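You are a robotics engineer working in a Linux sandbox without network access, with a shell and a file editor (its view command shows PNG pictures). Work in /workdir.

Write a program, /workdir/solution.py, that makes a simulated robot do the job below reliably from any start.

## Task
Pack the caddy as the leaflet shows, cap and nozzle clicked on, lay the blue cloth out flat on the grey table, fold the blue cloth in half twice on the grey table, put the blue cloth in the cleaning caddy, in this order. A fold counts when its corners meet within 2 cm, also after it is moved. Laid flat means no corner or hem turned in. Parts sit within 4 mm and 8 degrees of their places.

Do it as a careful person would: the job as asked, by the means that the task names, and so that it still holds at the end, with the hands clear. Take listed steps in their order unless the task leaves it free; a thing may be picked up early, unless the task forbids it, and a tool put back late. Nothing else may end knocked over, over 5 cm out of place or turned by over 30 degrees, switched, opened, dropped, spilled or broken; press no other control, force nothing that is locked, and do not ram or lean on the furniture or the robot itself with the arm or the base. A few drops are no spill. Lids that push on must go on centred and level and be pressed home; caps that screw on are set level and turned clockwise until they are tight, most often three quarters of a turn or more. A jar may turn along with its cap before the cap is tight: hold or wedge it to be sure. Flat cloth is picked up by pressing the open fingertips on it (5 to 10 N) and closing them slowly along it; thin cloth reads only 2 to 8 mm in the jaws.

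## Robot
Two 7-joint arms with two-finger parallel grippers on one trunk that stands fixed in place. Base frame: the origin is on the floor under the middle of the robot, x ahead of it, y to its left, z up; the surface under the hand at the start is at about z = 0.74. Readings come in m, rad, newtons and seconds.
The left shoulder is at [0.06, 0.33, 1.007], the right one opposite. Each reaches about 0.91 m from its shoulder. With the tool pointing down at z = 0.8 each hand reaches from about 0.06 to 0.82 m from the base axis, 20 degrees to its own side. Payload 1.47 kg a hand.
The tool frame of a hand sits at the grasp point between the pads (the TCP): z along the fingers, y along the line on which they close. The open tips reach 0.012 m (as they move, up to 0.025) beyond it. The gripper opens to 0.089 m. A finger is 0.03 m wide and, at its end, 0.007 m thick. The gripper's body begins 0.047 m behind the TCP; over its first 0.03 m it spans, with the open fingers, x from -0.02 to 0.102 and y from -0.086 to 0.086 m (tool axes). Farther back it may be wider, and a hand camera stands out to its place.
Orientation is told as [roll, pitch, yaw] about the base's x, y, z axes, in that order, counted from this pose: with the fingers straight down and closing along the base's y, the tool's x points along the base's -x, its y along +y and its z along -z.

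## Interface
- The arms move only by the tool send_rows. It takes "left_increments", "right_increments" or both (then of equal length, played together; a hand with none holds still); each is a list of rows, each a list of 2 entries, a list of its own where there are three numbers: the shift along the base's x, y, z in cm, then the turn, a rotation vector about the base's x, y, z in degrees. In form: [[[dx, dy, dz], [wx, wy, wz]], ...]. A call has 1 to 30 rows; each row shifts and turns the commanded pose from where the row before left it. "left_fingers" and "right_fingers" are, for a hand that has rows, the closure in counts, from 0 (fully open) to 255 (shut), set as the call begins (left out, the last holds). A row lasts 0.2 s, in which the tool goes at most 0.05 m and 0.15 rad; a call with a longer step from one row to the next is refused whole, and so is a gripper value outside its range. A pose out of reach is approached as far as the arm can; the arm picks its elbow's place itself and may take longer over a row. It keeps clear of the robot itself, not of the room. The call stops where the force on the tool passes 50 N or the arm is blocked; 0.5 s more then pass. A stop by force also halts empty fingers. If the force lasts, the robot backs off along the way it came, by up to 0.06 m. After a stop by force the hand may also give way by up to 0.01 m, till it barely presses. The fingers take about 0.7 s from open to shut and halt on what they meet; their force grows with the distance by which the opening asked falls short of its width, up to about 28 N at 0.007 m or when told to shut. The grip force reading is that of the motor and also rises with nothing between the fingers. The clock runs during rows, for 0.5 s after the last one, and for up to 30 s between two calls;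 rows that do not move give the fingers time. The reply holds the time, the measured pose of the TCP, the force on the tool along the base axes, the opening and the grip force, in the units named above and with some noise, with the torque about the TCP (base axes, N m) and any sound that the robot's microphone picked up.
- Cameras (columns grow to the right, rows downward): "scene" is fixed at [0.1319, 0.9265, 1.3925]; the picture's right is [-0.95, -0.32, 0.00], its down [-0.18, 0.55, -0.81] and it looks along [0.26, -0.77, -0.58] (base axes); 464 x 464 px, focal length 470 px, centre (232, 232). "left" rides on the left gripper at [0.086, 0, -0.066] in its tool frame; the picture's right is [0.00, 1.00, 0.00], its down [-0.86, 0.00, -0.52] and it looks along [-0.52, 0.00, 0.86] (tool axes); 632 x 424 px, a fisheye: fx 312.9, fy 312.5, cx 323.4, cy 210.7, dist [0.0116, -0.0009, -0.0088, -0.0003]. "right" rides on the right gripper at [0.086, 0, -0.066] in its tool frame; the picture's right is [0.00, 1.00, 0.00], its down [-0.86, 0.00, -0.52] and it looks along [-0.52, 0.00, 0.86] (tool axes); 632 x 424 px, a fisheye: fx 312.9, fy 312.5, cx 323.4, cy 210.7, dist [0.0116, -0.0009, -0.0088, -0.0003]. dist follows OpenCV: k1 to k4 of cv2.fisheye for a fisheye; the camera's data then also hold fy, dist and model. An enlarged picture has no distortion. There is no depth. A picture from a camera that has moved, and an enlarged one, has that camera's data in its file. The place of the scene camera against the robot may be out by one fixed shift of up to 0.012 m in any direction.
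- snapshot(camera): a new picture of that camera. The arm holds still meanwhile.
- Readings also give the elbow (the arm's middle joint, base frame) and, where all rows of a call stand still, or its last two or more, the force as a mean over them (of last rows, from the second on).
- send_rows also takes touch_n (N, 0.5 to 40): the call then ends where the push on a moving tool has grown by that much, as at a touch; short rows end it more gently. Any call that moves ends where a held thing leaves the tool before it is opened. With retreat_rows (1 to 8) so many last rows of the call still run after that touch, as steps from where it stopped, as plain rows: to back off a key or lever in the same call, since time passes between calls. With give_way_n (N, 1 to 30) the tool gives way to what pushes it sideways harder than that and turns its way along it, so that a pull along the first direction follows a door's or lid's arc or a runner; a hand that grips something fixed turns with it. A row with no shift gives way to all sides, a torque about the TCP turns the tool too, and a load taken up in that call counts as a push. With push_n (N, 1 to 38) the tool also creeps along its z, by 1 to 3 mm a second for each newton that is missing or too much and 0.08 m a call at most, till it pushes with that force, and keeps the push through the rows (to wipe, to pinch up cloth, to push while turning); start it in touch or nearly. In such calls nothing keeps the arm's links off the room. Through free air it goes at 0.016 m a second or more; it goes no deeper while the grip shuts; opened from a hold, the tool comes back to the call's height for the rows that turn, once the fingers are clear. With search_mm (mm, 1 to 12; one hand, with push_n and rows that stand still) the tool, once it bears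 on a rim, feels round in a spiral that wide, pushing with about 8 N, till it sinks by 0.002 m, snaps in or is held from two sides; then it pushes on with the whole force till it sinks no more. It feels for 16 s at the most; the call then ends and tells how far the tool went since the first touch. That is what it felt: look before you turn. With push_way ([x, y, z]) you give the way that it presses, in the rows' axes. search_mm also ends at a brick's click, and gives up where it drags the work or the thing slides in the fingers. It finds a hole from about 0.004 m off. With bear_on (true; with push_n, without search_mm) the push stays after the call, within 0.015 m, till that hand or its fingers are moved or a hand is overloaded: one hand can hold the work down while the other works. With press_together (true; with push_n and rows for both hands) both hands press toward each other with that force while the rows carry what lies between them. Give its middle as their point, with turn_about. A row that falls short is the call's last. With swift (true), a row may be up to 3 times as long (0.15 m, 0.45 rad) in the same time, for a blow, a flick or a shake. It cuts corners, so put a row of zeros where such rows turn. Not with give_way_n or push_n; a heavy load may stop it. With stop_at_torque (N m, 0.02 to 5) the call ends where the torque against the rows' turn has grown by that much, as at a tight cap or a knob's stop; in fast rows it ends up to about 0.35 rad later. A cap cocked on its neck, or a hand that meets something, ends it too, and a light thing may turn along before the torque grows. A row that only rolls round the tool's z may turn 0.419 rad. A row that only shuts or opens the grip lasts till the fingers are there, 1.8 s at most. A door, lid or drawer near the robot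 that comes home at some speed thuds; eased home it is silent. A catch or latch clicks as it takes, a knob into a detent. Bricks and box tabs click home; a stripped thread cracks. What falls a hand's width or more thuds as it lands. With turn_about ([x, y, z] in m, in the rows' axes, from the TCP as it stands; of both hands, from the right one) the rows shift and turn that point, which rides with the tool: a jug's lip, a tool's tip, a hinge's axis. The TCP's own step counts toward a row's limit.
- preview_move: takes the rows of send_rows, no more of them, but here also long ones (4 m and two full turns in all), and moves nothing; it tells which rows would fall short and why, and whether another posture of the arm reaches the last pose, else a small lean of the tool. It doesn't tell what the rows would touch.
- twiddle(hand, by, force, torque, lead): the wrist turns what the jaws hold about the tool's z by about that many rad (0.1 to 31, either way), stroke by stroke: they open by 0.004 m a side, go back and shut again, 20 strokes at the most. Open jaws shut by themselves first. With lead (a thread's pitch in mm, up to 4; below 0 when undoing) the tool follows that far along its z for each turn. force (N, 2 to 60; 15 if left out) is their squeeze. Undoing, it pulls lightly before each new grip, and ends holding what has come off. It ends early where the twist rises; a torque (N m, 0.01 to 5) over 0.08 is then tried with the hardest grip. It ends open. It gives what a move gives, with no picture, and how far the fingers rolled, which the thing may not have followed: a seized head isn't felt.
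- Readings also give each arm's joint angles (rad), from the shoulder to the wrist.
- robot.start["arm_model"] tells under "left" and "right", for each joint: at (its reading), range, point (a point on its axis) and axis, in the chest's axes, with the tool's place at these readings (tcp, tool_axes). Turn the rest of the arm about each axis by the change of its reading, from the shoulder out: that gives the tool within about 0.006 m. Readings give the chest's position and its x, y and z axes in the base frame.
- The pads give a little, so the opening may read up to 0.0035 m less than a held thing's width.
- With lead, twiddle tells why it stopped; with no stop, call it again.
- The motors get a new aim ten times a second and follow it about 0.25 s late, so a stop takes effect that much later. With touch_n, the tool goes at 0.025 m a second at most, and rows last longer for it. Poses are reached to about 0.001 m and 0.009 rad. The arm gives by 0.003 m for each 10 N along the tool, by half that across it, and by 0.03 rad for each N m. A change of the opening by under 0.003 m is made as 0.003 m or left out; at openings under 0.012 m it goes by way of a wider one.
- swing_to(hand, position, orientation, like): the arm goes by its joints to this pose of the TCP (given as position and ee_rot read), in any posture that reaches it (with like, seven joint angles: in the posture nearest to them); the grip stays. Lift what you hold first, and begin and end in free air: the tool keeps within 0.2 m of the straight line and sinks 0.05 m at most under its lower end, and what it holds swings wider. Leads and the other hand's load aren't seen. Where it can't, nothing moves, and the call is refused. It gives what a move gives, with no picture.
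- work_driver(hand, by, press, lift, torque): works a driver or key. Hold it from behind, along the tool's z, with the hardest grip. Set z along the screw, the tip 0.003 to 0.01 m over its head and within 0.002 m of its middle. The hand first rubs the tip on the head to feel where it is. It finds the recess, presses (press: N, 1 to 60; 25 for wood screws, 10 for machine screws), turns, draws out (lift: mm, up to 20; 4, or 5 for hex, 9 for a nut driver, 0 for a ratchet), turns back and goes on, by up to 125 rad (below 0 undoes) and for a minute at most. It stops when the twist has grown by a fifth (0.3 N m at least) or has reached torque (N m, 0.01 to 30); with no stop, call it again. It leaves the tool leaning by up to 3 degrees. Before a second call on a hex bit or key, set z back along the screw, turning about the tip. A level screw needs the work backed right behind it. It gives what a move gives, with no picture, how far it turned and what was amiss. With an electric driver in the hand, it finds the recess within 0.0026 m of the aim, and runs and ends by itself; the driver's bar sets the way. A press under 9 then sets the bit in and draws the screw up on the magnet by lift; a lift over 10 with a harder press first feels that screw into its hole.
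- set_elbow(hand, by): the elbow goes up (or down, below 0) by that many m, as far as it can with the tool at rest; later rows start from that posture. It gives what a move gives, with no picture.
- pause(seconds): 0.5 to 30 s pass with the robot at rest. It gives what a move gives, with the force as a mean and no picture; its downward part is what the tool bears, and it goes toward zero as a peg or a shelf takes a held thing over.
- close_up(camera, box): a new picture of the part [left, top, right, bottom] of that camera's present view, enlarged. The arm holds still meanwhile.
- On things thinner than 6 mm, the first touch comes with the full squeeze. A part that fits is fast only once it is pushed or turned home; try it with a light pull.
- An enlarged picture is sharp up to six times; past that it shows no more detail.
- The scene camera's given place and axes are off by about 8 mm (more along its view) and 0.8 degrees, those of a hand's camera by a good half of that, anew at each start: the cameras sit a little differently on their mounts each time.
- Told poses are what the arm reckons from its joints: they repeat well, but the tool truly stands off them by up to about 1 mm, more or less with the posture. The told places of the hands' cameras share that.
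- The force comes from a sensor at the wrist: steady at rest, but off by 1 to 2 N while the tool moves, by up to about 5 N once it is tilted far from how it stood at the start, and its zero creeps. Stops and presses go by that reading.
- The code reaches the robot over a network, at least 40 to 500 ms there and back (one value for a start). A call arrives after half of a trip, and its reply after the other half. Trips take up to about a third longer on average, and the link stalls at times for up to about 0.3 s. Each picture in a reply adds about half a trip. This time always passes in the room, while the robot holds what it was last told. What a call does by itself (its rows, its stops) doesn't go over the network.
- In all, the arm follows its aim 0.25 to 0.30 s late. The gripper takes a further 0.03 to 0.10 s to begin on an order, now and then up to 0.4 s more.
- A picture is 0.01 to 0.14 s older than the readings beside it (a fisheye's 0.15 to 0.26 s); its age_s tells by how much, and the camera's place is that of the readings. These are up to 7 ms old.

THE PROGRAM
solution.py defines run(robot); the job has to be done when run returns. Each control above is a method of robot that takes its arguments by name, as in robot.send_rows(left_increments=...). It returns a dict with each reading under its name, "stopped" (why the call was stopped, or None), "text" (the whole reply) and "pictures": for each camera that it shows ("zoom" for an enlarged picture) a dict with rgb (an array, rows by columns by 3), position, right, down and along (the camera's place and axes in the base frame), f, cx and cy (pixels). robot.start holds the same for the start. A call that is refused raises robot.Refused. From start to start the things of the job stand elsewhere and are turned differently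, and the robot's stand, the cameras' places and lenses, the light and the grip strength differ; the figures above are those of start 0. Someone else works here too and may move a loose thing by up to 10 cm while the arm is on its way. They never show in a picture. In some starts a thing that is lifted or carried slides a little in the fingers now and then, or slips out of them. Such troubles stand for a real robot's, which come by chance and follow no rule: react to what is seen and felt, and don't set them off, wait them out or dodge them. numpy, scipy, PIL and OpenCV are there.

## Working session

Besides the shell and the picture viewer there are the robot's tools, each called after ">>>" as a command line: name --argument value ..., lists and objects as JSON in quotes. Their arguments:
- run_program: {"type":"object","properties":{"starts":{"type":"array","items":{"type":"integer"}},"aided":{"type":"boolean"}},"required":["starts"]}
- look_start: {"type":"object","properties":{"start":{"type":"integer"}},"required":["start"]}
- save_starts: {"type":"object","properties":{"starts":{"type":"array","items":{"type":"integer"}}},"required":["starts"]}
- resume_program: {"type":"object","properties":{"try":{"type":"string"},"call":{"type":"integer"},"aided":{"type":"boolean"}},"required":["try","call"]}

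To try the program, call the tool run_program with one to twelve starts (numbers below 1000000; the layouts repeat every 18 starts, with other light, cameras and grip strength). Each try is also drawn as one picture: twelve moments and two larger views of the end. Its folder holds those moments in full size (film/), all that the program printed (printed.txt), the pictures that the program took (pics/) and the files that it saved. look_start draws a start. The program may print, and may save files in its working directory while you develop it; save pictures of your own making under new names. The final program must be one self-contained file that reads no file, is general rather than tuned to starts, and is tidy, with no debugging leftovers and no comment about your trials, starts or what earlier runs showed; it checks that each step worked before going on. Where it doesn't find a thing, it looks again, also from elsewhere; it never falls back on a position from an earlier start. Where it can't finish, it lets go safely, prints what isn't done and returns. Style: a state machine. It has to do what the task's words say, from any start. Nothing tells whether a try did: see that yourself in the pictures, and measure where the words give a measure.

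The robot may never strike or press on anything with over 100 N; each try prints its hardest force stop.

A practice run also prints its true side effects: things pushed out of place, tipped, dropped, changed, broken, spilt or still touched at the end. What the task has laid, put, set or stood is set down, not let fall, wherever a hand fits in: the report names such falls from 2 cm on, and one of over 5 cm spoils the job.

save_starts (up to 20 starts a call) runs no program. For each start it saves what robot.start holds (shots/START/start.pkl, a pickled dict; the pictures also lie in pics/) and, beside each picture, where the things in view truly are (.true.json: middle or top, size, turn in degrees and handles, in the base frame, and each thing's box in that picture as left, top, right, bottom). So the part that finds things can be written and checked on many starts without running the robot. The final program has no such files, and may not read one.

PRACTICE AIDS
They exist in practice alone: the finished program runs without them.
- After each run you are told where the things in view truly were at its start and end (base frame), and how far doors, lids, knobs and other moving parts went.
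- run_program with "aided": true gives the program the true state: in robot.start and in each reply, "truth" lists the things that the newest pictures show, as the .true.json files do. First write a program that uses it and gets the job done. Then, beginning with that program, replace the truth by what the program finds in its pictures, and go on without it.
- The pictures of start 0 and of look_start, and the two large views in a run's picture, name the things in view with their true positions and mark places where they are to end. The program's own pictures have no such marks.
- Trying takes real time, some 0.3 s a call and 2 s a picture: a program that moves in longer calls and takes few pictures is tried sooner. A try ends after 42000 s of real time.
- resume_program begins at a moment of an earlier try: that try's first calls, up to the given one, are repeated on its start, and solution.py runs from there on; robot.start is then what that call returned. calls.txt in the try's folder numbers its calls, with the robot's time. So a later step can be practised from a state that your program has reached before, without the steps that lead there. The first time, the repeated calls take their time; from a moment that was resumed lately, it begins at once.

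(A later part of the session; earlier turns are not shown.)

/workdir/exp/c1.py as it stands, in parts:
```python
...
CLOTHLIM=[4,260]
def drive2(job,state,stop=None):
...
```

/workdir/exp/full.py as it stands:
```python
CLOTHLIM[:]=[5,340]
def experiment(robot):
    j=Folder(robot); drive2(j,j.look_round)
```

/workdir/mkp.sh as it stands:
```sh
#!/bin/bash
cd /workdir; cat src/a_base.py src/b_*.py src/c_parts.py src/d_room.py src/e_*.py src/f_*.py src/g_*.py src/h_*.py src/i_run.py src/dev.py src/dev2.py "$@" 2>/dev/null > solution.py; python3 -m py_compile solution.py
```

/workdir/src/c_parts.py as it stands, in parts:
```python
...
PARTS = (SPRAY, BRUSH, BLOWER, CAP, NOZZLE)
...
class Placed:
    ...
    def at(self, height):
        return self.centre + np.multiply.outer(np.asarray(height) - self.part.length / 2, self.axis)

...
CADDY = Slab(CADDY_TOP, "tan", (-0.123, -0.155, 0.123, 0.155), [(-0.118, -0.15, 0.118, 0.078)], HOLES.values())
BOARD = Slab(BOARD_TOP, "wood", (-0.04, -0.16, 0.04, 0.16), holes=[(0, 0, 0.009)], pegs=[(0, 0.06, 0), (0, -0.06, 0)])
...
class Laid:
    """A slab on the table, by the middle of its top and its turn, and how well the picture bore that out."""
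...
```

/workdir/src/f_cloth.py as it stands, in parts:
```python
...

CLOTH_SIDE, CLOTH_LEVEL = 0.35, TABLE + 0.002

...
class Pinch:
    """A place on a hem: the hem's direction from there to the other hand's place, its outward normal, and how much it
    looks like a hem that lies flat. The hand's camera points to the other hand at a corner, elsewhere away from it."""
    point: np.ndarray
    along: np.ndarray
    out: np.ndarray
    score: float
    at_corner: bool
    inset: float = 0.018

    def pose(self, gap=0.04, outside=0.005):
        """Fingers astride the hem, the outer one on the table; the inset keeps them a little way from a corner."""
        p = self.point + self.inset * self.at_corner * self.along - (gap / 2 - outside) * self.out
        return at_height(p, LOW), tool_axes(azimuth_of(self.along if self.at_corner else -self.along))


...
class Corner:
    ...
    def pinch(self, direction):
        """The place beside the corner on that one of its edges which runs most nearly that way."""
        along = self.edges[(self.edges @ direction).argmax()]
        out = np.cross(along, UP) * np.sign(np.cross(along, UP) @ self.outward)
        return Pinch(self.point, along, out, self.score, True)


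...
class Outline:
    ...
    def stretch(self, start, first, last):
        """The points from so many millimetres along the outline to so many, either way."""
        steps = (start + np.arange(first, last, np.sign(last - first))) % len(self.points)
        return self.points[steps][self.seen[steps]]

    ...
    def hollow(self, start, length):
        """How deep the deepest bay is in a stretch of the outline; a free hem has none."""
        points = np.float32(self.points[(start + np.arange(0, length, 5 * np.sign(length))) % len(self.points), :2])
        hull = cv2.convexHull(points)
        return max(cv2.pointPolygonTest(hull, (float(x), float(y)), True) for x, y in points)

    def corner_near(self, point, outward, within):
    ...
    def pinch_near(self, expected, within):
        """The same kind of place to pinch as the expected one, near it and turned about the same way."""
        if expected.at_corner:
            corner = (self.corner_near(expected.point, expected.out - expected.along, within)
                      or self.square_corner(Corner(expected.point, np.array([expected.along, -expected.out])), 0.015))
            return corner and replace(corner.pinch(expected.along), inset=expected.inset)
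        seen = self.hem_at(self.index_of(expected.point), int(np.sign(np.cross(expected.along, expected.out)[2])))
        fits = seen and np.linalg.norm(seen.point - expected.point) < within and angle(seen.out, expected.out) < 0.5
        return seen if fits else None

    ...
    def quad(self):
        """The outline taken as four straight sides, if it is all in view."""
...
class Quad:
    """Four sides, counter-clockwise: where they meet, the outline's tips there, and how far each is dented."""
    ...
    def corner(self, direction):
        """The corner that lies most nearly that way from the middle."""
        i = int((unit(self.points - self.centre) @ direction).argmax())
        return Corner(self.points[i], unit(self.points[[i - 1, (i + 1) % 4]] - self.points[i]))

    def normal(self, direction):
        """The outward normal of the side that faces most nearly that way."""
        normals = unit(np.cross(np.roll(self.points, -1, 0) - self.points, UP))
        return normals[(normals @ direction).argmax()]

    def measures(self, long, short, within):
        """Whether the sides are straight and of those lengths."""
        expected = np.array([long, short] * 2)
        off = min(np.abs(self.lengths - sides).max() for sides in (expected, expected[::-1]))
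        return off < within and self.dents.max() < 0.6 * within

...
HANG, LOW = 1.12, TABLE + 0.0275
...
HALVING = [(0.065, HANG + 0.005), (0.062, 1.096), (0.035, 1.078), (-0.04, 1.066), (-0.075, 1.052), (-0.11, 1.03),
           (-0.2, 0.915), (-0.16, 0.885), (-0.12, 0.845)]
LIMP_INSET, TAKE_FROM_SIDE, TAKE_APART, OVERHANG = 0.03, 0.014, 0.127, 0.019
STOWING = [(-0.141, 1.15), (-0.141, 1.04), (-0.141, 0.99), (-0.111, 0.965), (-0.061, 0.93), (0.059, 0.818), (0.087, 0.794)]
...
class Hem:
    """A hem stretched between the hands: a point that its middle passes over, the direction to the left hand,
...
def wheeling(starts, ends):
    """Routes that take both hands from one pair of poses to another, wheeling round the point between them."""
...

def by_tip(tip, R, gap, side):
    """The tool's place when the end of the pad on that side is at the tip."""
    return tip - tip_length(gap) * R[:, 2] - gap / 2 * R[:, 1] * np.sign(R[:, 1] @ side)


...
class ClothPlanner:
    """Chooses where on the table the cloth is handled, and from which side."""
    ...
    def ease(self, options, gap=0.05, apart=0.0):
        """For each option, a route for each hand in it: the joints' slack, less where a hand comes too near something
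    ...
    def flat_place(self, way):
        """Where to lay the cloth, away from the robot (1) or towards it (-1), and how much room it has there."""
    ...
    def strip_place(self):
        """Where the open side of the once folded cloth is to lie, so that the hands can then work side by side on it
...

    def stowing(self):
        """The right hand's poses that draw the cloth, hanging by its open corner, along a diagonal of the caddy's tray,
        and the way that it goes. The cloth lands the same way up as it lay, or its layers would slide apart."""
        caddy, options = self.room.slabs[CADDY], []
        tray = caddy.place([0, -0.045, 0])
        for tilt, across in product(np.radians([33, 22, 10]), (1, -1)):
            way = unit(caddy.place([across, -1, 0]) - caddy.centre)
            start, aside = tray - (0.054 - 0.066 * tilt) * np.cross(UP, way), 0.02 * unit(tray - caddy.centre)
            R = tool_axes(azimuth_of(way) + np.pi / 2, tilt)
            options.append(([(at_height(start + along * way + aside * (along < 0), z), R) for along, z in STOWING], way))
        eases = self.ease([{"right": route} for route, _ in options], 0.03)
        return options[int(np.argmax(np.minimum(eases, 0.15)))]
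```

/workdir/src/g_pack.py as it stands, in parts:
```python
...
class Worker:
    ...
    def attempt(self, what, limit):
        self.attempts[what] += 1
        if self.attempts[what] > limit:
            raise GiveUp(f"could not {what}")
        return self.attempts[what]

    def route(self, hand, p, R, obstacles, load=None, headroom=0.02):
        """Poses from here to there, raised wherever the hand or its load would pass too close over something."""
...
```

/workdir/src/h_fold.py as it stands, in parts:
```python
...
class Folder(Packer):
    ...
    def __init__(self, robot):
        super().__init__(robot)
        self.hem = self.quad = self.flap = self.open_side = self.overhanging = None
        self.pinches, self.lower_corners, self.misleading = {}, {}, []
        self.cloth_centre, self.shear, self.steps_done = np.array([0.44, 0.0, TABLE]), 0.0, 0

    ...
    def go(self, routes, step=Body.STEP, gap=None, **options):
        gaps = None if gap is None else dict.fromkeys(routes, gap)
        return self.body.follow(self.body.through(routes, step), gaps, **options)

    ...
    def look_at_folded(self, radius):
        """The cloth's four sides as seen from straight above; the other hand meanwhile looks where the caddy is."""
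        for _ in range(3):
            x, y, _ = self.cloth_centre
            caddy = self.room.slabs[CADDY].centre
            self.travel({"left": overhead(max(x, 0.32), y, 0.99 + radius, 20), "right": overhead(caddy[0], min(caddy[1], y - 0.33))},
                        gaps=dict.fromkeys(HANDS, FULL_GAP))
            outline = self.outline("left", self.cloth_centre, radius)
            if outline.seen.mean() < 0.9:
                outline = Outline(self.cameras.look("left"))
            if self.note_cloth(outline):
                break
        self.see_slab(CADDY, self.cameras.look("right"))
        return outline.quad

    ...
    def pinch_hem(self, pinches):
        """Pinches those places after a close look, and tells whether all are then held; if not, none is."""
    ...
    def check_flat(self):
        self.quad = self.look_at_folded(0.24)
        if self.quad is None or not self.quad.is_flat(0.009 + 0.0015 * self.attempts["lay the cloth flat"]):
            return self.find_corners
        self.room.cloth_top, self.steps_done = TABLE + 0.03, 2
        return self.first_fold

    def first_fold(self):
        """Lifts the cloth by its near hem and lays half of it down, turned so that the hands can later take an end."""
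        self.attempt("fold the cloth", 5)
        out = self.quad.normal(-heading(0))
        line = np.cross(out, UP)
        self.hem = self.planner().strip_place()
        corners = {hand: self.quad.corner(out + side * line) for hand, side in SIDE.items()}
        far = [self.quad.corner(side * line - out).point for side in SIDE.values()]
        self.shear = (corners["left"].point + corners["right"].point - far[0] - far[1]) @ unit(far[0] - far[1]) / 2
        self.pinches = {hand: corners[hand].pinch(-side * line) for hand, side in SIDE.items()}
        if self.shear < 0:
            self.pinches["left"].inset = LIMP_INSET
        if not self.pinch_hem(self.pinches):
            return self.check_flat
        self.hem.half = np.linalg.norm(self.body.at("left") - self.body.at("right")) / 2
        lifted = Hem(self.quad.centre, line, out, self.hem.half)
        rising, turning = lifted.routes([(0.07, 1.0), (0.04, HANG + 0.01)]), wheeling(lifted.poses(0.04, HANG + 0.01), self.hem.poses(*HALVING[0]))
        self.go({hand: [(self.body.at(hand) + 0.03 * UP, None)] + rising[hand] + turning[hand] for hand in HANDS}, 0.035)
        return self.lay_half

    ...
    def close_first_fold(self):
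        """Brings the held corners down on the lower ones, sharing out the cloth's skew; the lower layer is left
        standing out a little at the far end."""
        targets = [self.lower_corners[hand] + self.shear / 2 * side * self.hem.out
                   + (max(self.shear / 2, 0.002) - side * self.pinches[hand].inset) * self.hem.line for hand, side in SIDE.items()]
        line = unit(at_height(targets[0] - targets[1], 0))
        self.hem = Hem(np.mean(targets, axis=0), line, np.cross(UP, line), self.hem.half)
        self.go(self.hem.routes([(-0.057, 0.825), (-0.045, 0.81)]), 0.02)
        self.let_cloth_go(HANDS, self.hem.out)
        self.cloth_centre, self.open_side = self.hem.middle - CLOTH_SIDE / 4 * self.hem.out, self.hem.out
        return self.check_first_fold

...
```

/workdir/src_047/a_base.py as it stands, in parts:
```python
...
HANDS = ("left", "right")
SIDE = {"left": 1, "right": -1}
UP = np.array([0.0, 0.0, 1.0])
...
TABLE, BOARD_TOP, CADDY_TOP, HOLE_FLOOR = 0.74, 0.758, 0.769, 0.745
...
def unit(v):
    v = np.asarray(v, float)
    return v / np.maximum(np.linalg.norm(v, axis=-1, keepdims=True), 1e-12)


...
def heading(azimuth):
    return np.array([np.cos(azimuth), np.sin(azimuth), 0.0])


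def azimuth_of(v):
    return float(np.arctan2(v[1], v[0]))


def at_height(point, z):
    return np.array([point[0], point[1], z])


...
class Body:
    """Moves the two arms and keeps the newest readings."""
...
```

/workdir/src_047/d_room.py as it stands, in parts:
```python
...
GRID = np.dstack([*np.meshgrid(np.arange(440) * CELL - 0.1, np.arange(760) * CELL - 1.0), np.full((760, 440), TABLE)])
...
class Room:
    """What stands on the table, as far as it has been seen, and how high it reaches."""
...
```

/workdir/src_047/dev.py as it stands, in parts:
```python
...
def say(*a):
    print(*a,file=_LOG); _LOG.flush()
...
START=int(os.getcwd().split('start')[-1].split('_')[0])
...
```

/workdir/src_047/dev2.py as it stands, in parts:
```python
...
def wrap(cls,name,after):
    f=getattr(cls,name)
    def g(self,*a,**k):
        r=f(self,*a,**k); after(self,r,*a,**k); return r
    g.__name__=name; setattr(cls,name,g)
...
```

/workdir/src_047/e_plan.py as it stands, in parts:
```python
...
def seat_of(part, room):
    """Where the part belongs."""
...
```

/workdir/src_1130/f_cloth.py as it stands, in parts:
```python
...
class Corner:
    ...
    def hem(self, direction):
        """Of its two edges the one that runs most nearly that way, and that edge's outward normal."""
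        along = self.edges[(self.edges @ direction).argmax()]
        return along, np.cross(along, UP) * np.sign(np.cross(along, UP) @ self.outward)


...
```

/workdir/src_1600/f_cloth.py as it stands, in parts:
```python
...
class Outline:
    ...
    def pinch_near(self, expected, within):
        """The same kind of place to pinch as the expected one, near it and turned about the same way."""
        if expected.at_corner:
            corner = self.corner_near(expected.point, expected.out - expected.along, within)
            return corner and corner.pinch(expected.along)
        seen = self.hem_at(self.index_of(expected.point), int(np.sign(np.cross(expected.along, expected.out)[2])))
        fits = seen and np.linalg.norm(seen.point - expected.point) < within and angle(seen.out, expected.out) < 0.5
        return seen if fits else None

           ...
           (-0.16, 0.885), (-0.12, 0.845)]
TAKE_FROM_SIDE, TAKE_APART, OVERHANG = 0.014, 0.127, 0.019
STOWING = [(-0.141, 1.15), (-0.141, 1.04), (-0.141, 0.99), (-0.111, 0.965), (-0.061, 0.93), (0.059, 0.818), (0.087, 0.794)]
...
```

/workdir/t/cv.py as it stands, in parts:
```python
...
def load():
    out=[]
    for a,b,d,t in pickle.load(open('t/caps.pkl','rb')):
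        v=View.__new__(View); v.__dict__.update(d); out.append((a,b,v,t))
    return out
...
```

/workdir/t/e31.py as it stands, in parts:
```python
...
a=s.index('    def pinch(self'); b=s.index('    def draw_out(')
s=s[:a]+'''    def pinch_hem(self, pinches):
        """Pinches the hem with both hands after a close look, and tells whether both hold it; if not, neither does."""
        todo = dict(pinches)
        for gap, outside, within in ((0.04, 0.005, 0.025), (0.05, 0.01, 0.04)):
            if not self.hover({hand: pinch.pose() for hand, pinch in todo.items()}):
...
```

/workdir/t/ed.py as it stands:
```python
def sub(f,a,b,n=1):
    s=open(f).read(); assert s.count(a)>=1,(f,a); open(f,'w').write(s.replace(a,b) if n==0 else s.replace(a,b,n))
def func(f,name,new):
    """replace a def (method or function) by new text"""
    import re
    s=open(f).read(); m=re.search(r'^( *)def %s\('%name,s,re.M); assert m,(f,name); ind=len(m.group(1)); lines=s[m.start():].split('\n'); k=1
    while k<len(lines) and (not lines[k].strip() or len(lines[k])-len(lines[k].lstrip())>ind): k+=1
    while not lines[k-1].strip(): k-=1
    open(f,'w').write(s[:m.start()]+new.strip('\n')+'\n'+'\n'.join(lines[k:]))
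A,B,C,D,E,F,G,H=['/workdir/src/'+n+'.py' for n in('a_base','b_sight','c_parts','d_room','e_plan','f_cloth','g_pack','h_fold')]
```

View /workdir/v/a.png

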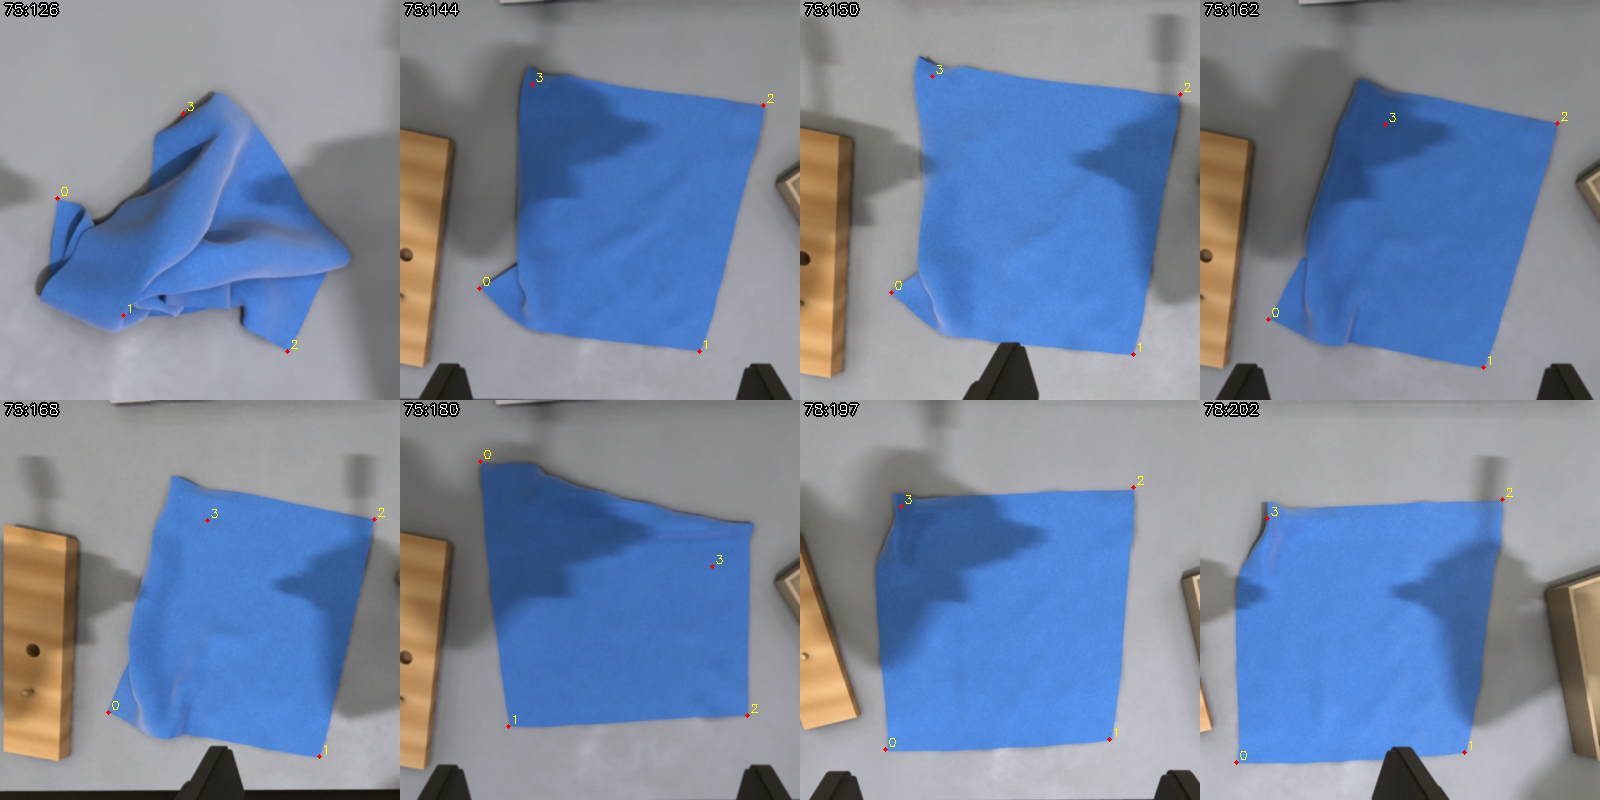

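```bash
cd /workdir && rm -rf src_048 && cp -r src src_048 && cat > /tmp/e.py <<'EOF'
exec(open('t/ed.py').read())
sub(F,'''    at_corner: bool
    inset: float = 0.018
''','''    at_corner: bool
''')
sub(F,'''the outer one on the table; the inset keeps them a little way from a corner."""
        p = self.point + self.inset * self.at_corner''','''the outer one on the table, and a little way in from a corner."""
        p = self.point + INSET * self.at_corner''')
sub(F,'CLOTH_SIDE, CLOTH_LEVEL = 0.35, TABLE + 0.002','CLOTH_SIDE, CLOTH_LEVEL, INSET = 0.35, TABLE + 0.002, 0.018')
sub(F,'return corner and replace(corner.pinch(expected.along), inset=expected.inset)','return corner and corner.pinch(expected.along)')
sub(F,'LIMP_INSET, TAKE_FROM_SIDE, TAKE_APART, OVERHANG = 0.03, 0.014, 0.127, 0.019','TAKE_FROM_SIDE, TAKE_APART, OVERHANG = 0.014, 0.127, 0.019')
sub(F,'''    def measures(self, long''','''    def pinches(self, out):
        """The hands' places at the two ends of the side with that normal."""
        line = np.cross(out, UP)
        return {hand: self.corner(out + side * line).pinch(-side * line) for hand, side in SIDE.items()}

    def skew(self, out):
        """How far the side with that normal is shifted against the opposite one, towards the left hand's end."""
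        (left, right), (far_right, far_left) = ([pinch.point for pinch in self.pinches(way * out).values()] for way in (1, -1))
        return (left + right - far_left - far_right) @ unit(far_left - far_right) / 2

    def measures(self, long''')
sub(F,'''def by_tip(''','''def peeling(poses, centre, strip):
    """Routes that peel the flat cloth off the table by a hem, and bring it to where it hangs before the first fold."""
    span = poses["left"][0] - poses["right"][0]
    line, half = unit(at_height(span, 0)), np.linalg.norm(span) / 2
    lifted = Hem(centre, line, np.cross(UP, line), half)
    rising = lifted.routes([(0.07, 1.0), (0.04, HANG + 0.01)])
    turning = wheeling({hand: route[-1] for hand, route in rising.items()}, replace(strip, half=half).poses(*HALVING[0]))
    return {hand: [(p + 0.03 * UP, R)] + rising[hand] + turning[hand] for hand, (p, R) in poses.items()}


def by_tip(''')
sub(F,'''    def stowing(self):''','''    def side_to_lift(self, quad, strip):
        """The normal of the hem for the first fold. A cloth is never quite square: the hem should be one whose skew
        leaves the lower layer standing out at the strip's far end, where the second fold takes both layers."""
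        near, right, left = (quad.normal(heading(azimuth)) for azimuth in (np.pi, -np.pi / 2, np.pi / 2))
        for out in (right, left) if quad.skew(near) < -0.002 else ():
            poses = {hand: pinch.pose() for hand, pinch in quad.pinches(out).items()}
            routes = {hand: [poses[hand]] + route for hand, route in peeling(poses, quad.centre, strip).items()}
            if self.ease([routes], 0.04, 0.11)[0] > 0.02:
                return out
        return near

    def stowing(self):''')
func(H,'first_fold','''
    def first_fold(self):
        """Lifts the cloth by a hem, and turns it so that the hands can later take an end of the strip side by side."""
        self.attempt("fold the cloth", 5)
        planner = self.planner()
        self.hem = planner.strip_place()
        out = planner.side_to_lift(self.quad, self.hem)
        self.skew = self.quad.skew(out)
        if not self.pinch_hem(self.quad.pinches(out)):
            return self.check_flat
        self.hem.half = np.linalg.norm(self.body.at("left") - self.body.at("right")) / 2
        self.go(peeling({hand: self.body.pose(hand) for hand in HANDS}, self.quad.centre, self.hem), 0.035)
        return self.lay_half
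''')
sub(H,'''sharing out the cloth's skew; the lower layer is left
        standing out a little at the far end."""
        targets = [self.lower_corners[hand] + self.shear / 2 * side * self.hem.out
                   + (max(self.shear / 2, 0.002) - side * self.pinches[hand].inset) * self.hem.line for hand, side in SIDE.items()]
''','''sharing the cloth's skew out along and across."""
        targets = [self.lower_corners[hand] + self.skew / 2 * (side * self.hem.out + self.hem.line) - side * INSET * self.hem.line
                   for hand, side in SIDE.items()]
''')
sub(H,'self.cloth_centre, self.shear,','self.cloth_centre, self.skew,')
sub(H,'''        x, y, _ = self.cloth_centre
        self.room.cloth_top, self.steps_done = TABLE + 0.075, 1
''','''        x, y, _ = self.cloth_centre
        x = max(min(x, GRID[self.room.cloth, 0].min(initial=1) + 0.12), 0.34)
        self.room.cloth_top, self.steps_done = TABLE + 0.075, 1
''')
sub(F,'''        points = np.float32(self.points[(start + np.arange(0, length, 5 * np.sign(length))) % len(self.points), :2])
        hull = cv2.convexHull(points)
        return max(cv2.pointPolygonTest(hull, (float(x), float(y)), True) for x, y in points)
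''','''        points = np.float32(self.stretch(start, 0, length)[::5, :2])
        hull = cv2.convexHull(points)
        return max((cv2.pointPolygonTest(hull, (float(x), float(y)), True) for x, y in points), default=1.0)
''')
EOF
python /tmp/e.py; grep -n "inset\|shear" src/[a-i]_*.py exp/c1.py exp/full.py | grep -v a_old; cat src/d_room.py; cat exp/rs.py
```

```text
# ---------------------------------------------------------------- what stands in the way

CELL = 0.0025
GRID = np.dstack([*np.meshgrid(np.arange(440) * CELL - 0.1, np.arange(760) * CELL - 1.0), np.full((760, 440), TABLE)])


def to_cells(points):
    return (np.asarray(points)[..., :2] - GRID[0, 0, :2]) / CELL


def look_up(image, points):
    cells = np.clip(np.rint(to_cells(points)), 0, np.array(image.shape[::-1]) - 1).astype(int)
    return image[cells[..., 1], cells[..., 0]]


def paint(image, points, value):
    cv2.fillConvexPoly(image, cv2.convexHull(np.int32(16 * to_cells(points).reshape(-1, 2))), float(value), shift=4)
    return image


def widened(image, margin):
    width = 2 * round(margin / CELL) + 1
    shape = cv2.MORPH_ELLIPSE if width < 20 else cv2.MORPH_RECT
    return cv2.dilate(image, cv2.getStructuringElement(shape, (width, width)) if width > 3 else np.ones((3, 3)))


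class Room:
    """What stands on the table, as far as it has been seen, and how high it reaches."""

    def __init__(self, shoulders):
        self.slabs, self.parts, self.packed = {}, {}, set()
        self.cloth, self.cloth_top = np.zeros(GRID.shape[:2], bool), TABLE + 0.075
        x, y = GRID[..., 0], GRID[..., 1]
        basket, desk = 0.1 * ((x > 0.69) & (y < -0.2)), 0.2 * ((x > 0.6) & (y < -0.7))
        robot = 0.33 * ((x < 0.03) & (np.abs(y) < 0.4))
        self.fixed = np.float32(TABLE + np.max([basket, desk, robot], axis=0))
        for shoulder in shoulders:
            paint(self.fixed, shoulder + 0.07 * SPOKES, 0.92)

    def lay(self, laid):
        """Notes a slab's new place; the packed parts go along with the caddy."""
        old = self.slabs.get(laid.slab)
        for part in self.packed if laid.slab is CADDY else ():
            placed = self.parts[part]
            shift = laid.place(old.own(placed.centre)) - placed.centre
            self.parts[part] = placed.moved(shift * [1, 1, 0], turn((laid.yaw - old.yaw) * UP))
        self.slabs[laid.slab] = laid

    def doubt(self, placed):
        """How much it counts against a sighting that it is far from where the part was last seen, or from the board."""
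        known = self.parts.get(placed.part, self.slabs.get(BOARD))
        return 0.0 if known is None else 0.6 * min(np.linalg.norm((placed.centre - known.centre)[:2]), 0.4) ** 1.5

    def floors(self):
        """The height of the table and of the wooden things on it."""
        image = np.full(GRID.shape[:2], TABLE, np.float32)
        for slab, laid in self.slabs.items():
            paint(image, laid.place(slab.outline), slab.top)
            for hollow in slab.pockets + [[x, y, 0] + radius * SPOKES for x, y, radius in slab.holes]:
                paint(image, laid.place(hollow), HOLE_FLOOR)
        return image

    def supports(self, point, radius):
        """The heights that a part near that point may rest at."""
        around = point + radius * np.linspace(0, 1, 7)[:, None, None] * SPOKES
        heights = {round(float(height), 3) for height in np.unique(look_up(self.floors(), around))}
        return sorted(heights | (set(np.arange(TABLE + 0.01, self.cloth_top, 0.02)) if self.on_cloth(point) else set()))

    def on_cloth(self, point):
        return look_up(self.cloth, point + 0.03 * SPOKES).mean() > 0.45

    def bears(self, placed, within):
        """Whether there is something at the right height under the part's weight."""
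        foot = placed.centre[2] - placed.part.rise(placed.axis)
        weight = placed.at(placed.part.length * (0.35 if placed.part is NOZZLE else 0.5))
        if placed.part is BRUSH and placed.axis[2] > 0.9 and abs(foot - HOLE_FLOOR) > 0.003:
            return False
        return self.on_cloth(weight) or bool((np.abs(np.array(self.supports(weight, within)) - foot) < 0.003).any())

    def heights(self, but=(), leaflet_from=0.74, with_cloth=True):
        leaflet = TABLE + np.clip(1.4 * (GRID[..., 0] - leaflet_from), 0, 0.3) * (GRID[..., 1] < 0.27)
        inward = CELL * cv2.distanceTransform(np.uint8(self.cloth), cv2.DIST_L2, 5)
        cloth = np.minimum(TABLE + 0.004 * self.cloth + 1.5 * inward, self.cloth_top if with_cloth else TABLE)
        image = np.float32(np.max([self.floors(), self.fixed, leaflet, cloth], axis=0))
        for slab, laid in self.slabs.items():
            if slab.pegs:
                paint(image, min(laid.place(slab.pegs), key=lambda peg: peg[0]) + 0.004 * SPOKES, slab.top + 0.009)
        for rings in (placed.rings() for part, placed in self.parts.items() if part not in but):
            for pair in zip(rings, rings[1:]):
                image = np.maximum(image, paint(np.zeros_like(image), np.array(pair), np.max(pair, axis=(0, 1))[2]))
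        return image

    def hides(self, view, but=None):
        """Where the packed parts stand in a picture."""
        covers = [self.parts[part].cover(view) for part in self.packed if part is not but]
        width = 2 * round(0.002 / view.grain(view.on_level(view.size / 2, TABLE))) + 1
        return cv2.dilate(np.uint8(np.any(covers + [0 * view.fingers], axis=0)), np.ones((width, width))) > 0

    def see_cloth(self, view):
        level = GRID + 0.015 * UP
        shown = view.sample(view.fingers, level) < 0.5
        blue = np.uint8(view.sample(view.coloured("blue") & view.on_table, level) > 0.5)
        self.cloth[shown] = cv2.morphologyEx(blue, cv2.MORPH_OPEN, np.ones((3, 3)))[shown] > 0


def box_points(xs, ys, zs, spacing):
    return np.array(list(product(*(np.linspace(a, b, int(abs(b - a) / spacing) + 2) for a, b in (xs, ys, zs)))))


def hand_shape(narrow, wide):
    """Points on the fingers and on the rest of the hand, in the tool frame, over a range of openings."""
    tip, inner, outer = tip_length(narrow), narrow / 2, wide / 2
    fingers = box_points((-0.015, 0.015), (inner, outer + 0.0075), (tip - 0.04, tip), 0.009)
    rest = np.r_[box_points((-0.02, 0.02), (outer, outer + 0.042), (-0.075, tip - 0.046), 0.02),
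                 box_points((-0.02, 0.102), (0.0, 0.025), (-0.09, -0.047), 0.024),
                 box_points((-0.038, 0.038), (0.0, 0.05), (-0.15, -0.08), 0.026),
                 box_points((-0.042, 0.042), (0.0, 0.04), (-0.29, -0.17), 0.03)]
    return tuple(np.r_[points, points * [1, -1, 1]] for points in (fingers, rest))


class Obstacles:
    """Heights round the table, widened by several margins, and how far a hand keeps above them."""

    def __init__(self, heights):
        self.maps = {margin: widened(heights, margin) for margin in (0.0025, 0.008, 0.02, 0.045)}

    def above(self, points, margin):
        return (points[..., 2] - look_up(self.maps[margin], points)).min(-1)

    def clearance(self, p, R, points, margin):
        """For each pose, the least height over the obstacles of points that ride with the tool."""
        return self.above(p[:, None] + points @ R.transpose(0, 2, 1), margin)

    def arm_clearance(self, arm, q):
        """The least height over the obstacles of the forearm and of the wrist with its motors."""
        _, _, joints, axes = arm.forward(np.nan_to_num(q))
        wrist, across = joints[:, 5], 0.08 * axes[:, 5]
        ends = (joints[:, 3], wrist), (joints[:, 6] - 0.06 * axes[:, 6], wrist), (wrist - across, wrist + across)
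        return self.above(np.concatenate([np.linspace(*pair, 4, axis=1) for pair in ends], axis=1), 0.045) - 0.055
def restore(robot,run,cls):
    d='/workdir/runs/%s/'%run; V=pickle.load(open(d+'views.pkl','rb')); calls=pickle.load(open(d+'calls.pkl','rb'))
    if 'arm_model' not in robot.start: robot.start['arm_model']=pickle.load(open('/workdir/shots/0/start.pkl','rb'))['arm_model']
    robot.start.setdefault('pictures',{})['scene']=robot.snapshot(camera='scene')['pictures']['scene']
    j=cls(robot); _LAST[0]=robot.start
    for n,h,tool,gap,m,g,T in V: j.cameras.mounts[h],j.cameras.greys[h]=m,g
    for h in HANDS: j.cameras.lenses[h]=View(j.cameras.picture(h),j.body.pose(h),j.cameras.mounts[h],j.cameras.greys[h])
    for c in calls:
        for slab,name in((CADDY,'cleaning caddy'),(BOARD,'parts board')):
            t=truth(name,c[3]) if c[3].get('truth') else None
            if t and slab not in j.room.slabs: j.room.lay(Laid(slab,at_height(t['centre'],slab.top),np.radians(t['yaw'])))
    j.cloth_centre=at_height(truth('blue cloth')['centre'],TABLE); j.room.cloth_top=TABLE+.03; j.t0=j.body.reading['time_s']
    return j
def pack_virtual(j):
    for q in PARTS: j.room.parts[q]=seat_of(q,j.room); j.room.packed.add(q)
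```

```bash
cd /workdir && cat > t/sl.py <<'EOF'
exec(open('/workdir/t/ld.py').read())
st=pickle.load(open('/workdir/shots/0/start.pkl','rb'))
class Rb: start=st
body=Body(Rb); seen=set()
for f in sorted(glob.glob('runs/04[578]*/calls.pkl')):
    s=int(f.split('start')[1].split('/')[0])%18
    if s in seen: continue
    seen.add(s); room=Room([a.shoulder for a in body.arms.values()])
    for c in pickle.load(open(f,'rb')):
        for t in c[3].get('truth') or []:
            for slab,name in((CADDY,'cleaning caddy'),(BOARD,'parts board')):
                if t['name']==name and 'centre' in t: room.slabs[slab]=Laid(slab,at_height(t['centre'],slab.top),np.radians(t['yaw']))
    for q in PARTS: room.parts[q]=seat_of(q,room); room.packed.add(q)
    pl=ClothPlanner(body,room); strip=pl.strip_place(); res=[]
    for way in(1,-1):
        h,r=pl.flat_place(way); fw=way*h.out; lf=np.cross(UP,fw)
        P=h.middle+np.array([-.176*fw-.176*lf-.008*lf,.176*fw-.176*lf+.008*lf,.176*fw+.176*lf+.008*lf,-.176*fw+.176*lf-.008*lf]); q=Quad(P,P,np.zeros(4))
        e=[]
        for az in(np.pi,-np.pi/2,np.pi/2):
            out=q.normal(heading(az)); poses={k:p.pose() for k,p in q.pinches(out).items()}
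            e.append('%.2f(%d)'%(pl.ease([{k:[poses[k]]+r_ for k,r_ in peeling(poses,q.centre,strip).items()}],.04,.11)[0],1000*q.skew(out)))
        res.append('%s room %d: %s'%(h.middle[:2],1000*r,' '.join(e)))
    print(s,*res,sep=' | ')
EOF
python t/sl.py
```

```text
0 | [ 0.46 -0.04] room 33: 0.23(-16) -0.19(15) 0.30(15) | [ 0.47  -0.025] room 37: 0.30(-15) -0.50(15) 0.30(15)
2 | [0.46 0.04] room 36: 0.22(-16) -0.03(15) 0.26(15) | [0.49 0.03] room 33: 0.30(-16) 0.07(15) 0.16(15)
3 | [ 0.46 -0.02] room 36: 0.22(-15) 0.30(15) -0.07(15) | [ 0.46 -0.03] room 35: 0.22(-16) 0.06(15) 0.29(15)
4 | [0.46  0.115] room 36: 0.13(-16) -1.00(15) -0.04(15) | [0.46  0.105] room 35: 0.23(-15) 0.17(15) -0.50(15)
6 | [0.46 0.  ] room 36: 0.27(-16) 0.13(15) 0.24(15) | [0.47 0.  ] room 36: 0.30(-16) 0.10(15) 0.24(15)
8 | [0.47  0.025] room 12: 0.30(-15) 0.29(15) 0.02(15) | [0.48  0.025] room 12: 0.30(-15) 0.27(15) 0.00(15)
11 | [0.46 0.  ] room 56: 0.27(-16) 0.13(15) 0.24(15) | [0.47 0.  ] room 40: 0.30(-16) 0.10(15) 0.24(15)
12 | [0.46 0.  ] room 53: 0.27(-16) 0.13(15) 0.24(15) | [0.47 0.  ] room 40: 0.30(-16) 0.10(15) 0.24(15)
14 | [0.46  0.095] room 37: 0.15(-16) 0.05(15) 0.03(15) | [0.48  0.095] room 37: 0.21(-16) -1.00(15) -0.01(15)
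15 | [ 0.46  -0.015] room 35: 0.24(-16) 0.10(15) 0.26(15) | [0.47 0.  ] room 35: 0.29(-15) 0.26(15) 0.07(15)
16 | [0.46 0.  ] room 56: 0.27(-16) 0.13(15) 0.24(15) | [0.47 0.  ] room 40: 0.30(-16) 0.10(15) 0.24(15)
17 | [0.46 0.  ] room 44: 0.27(-16) 0.13(15) 0.24(15) | [0.47 0.  ] room 40: 0.30(-16) 0.10(15) 0.24(15)
1 | [0.46  0.085] room 37: 0.16(-16) 0.09(15) 0.06(15) | [0.48  0.085] room 38: 0.22(-16) 0.02(15) 0.03(15)
5 | [0.46  0.075] room 38: 0.17(-16) 0.13(15) 0.10(15) | [0.48  0.075] room 38: 0.24(-16) 0.07(15) 0.06(15)
7 | [0.46 0.  ] room 56: 0.27(-16) 0.13(15) 0.24(15) | [0.47 0.  ] room 40: 0.30(-16) 0.10(15) 0.24(15)
9 | [0.46 0.  ] room 56: 0.27(-16) 0.13(15) 0.24(15) | [0.47 0.  ] room 40: 0.30(-16) 0.10(15) 0.24(15)
10 | [0.46 0.  ] room 56: 0.27(-16) 0.13(15) 0.24(15) | [0.47 0.  ] room 40: 0.30(-16) 0.10(15) 0.24(15)
13 | [0.45  0.035] room 29: 0.20(-16) 0.01(15) 0.27(15) | [0.46  0.035] room 29: 0.23(-16) -0.03(15) 0.27(15)
```

```bash
cd /workdir && cat > /tmp/e.py <<'EOF'
exec(open('t/ed.py').read())
func(F,'side_to_lift','''
    def side_to_lift(self, quad, strip):
        """The normal of the hem for the first fold. A cloth is never quite square: the hem should be one whose skew
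        leaves the lower layer standing out at the strip's far end, where the second fold takes both layers."""
        near, right, left = (quad.normal(heading(azimuth)) for azimuth in (np.pi, -np.pi / 2, np.pi / 2))
        if quad.skew(near) > -0.002:
            return near
        options = []
        for out in (right, left):
            poses = {hand: pinch.pose() for hand, pinch in quad.pinches(out).items()}
            options.append({hand: [poses[hand]] + route for hand, route in peeling(poses, quad.centre, strip).items()})
        return (near, right, left)[np.argmax([0.02, *np.minimum(self.ease(options, 0.04, 0.11), 0.09)])]
''')
EOF
python /tmp/e.py; cat > exp/force.py <<'EOF'
CLOTHLIM[:]=[6,400]
wrap(ClothPlanner,'side_to_lift',lambda s,r,q,*a:say('      lift side %d skew %d'%(np.degrees(azimuth_of(r)),1000*q.skew(r))))
class Forced(Folder):
    force=False
    def check_flat(self):
        nxt=super().check_flat(); self.force=False
        if nxt==self.first_fold and self.attempts['lay the cloth flat']<2:
            self.force=True; self.steps_done=1; return self.find_corners
        return nxt
    def whole_hems(self,outlines):
        for m,way,p,h in super().whole_hems(outlines):
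            side=abs(unit(p['left'].point-p['right'].point)[0])>.7
            yield m+(1.0 if self.force and side and START%3 else 0),way,p,h
def experiment(robot):
    j=Forced(robot); drive2(j,j.look_round)
EOF
./mkp.sh exp/c1.py exp/force.py; python t/dry.py
```

```text
undefined set()
self attrs set()
unused ['run', 'show', 'zoom', 'layout', 'run', 'drive', 'ClothOnly', 'rep'] []
```

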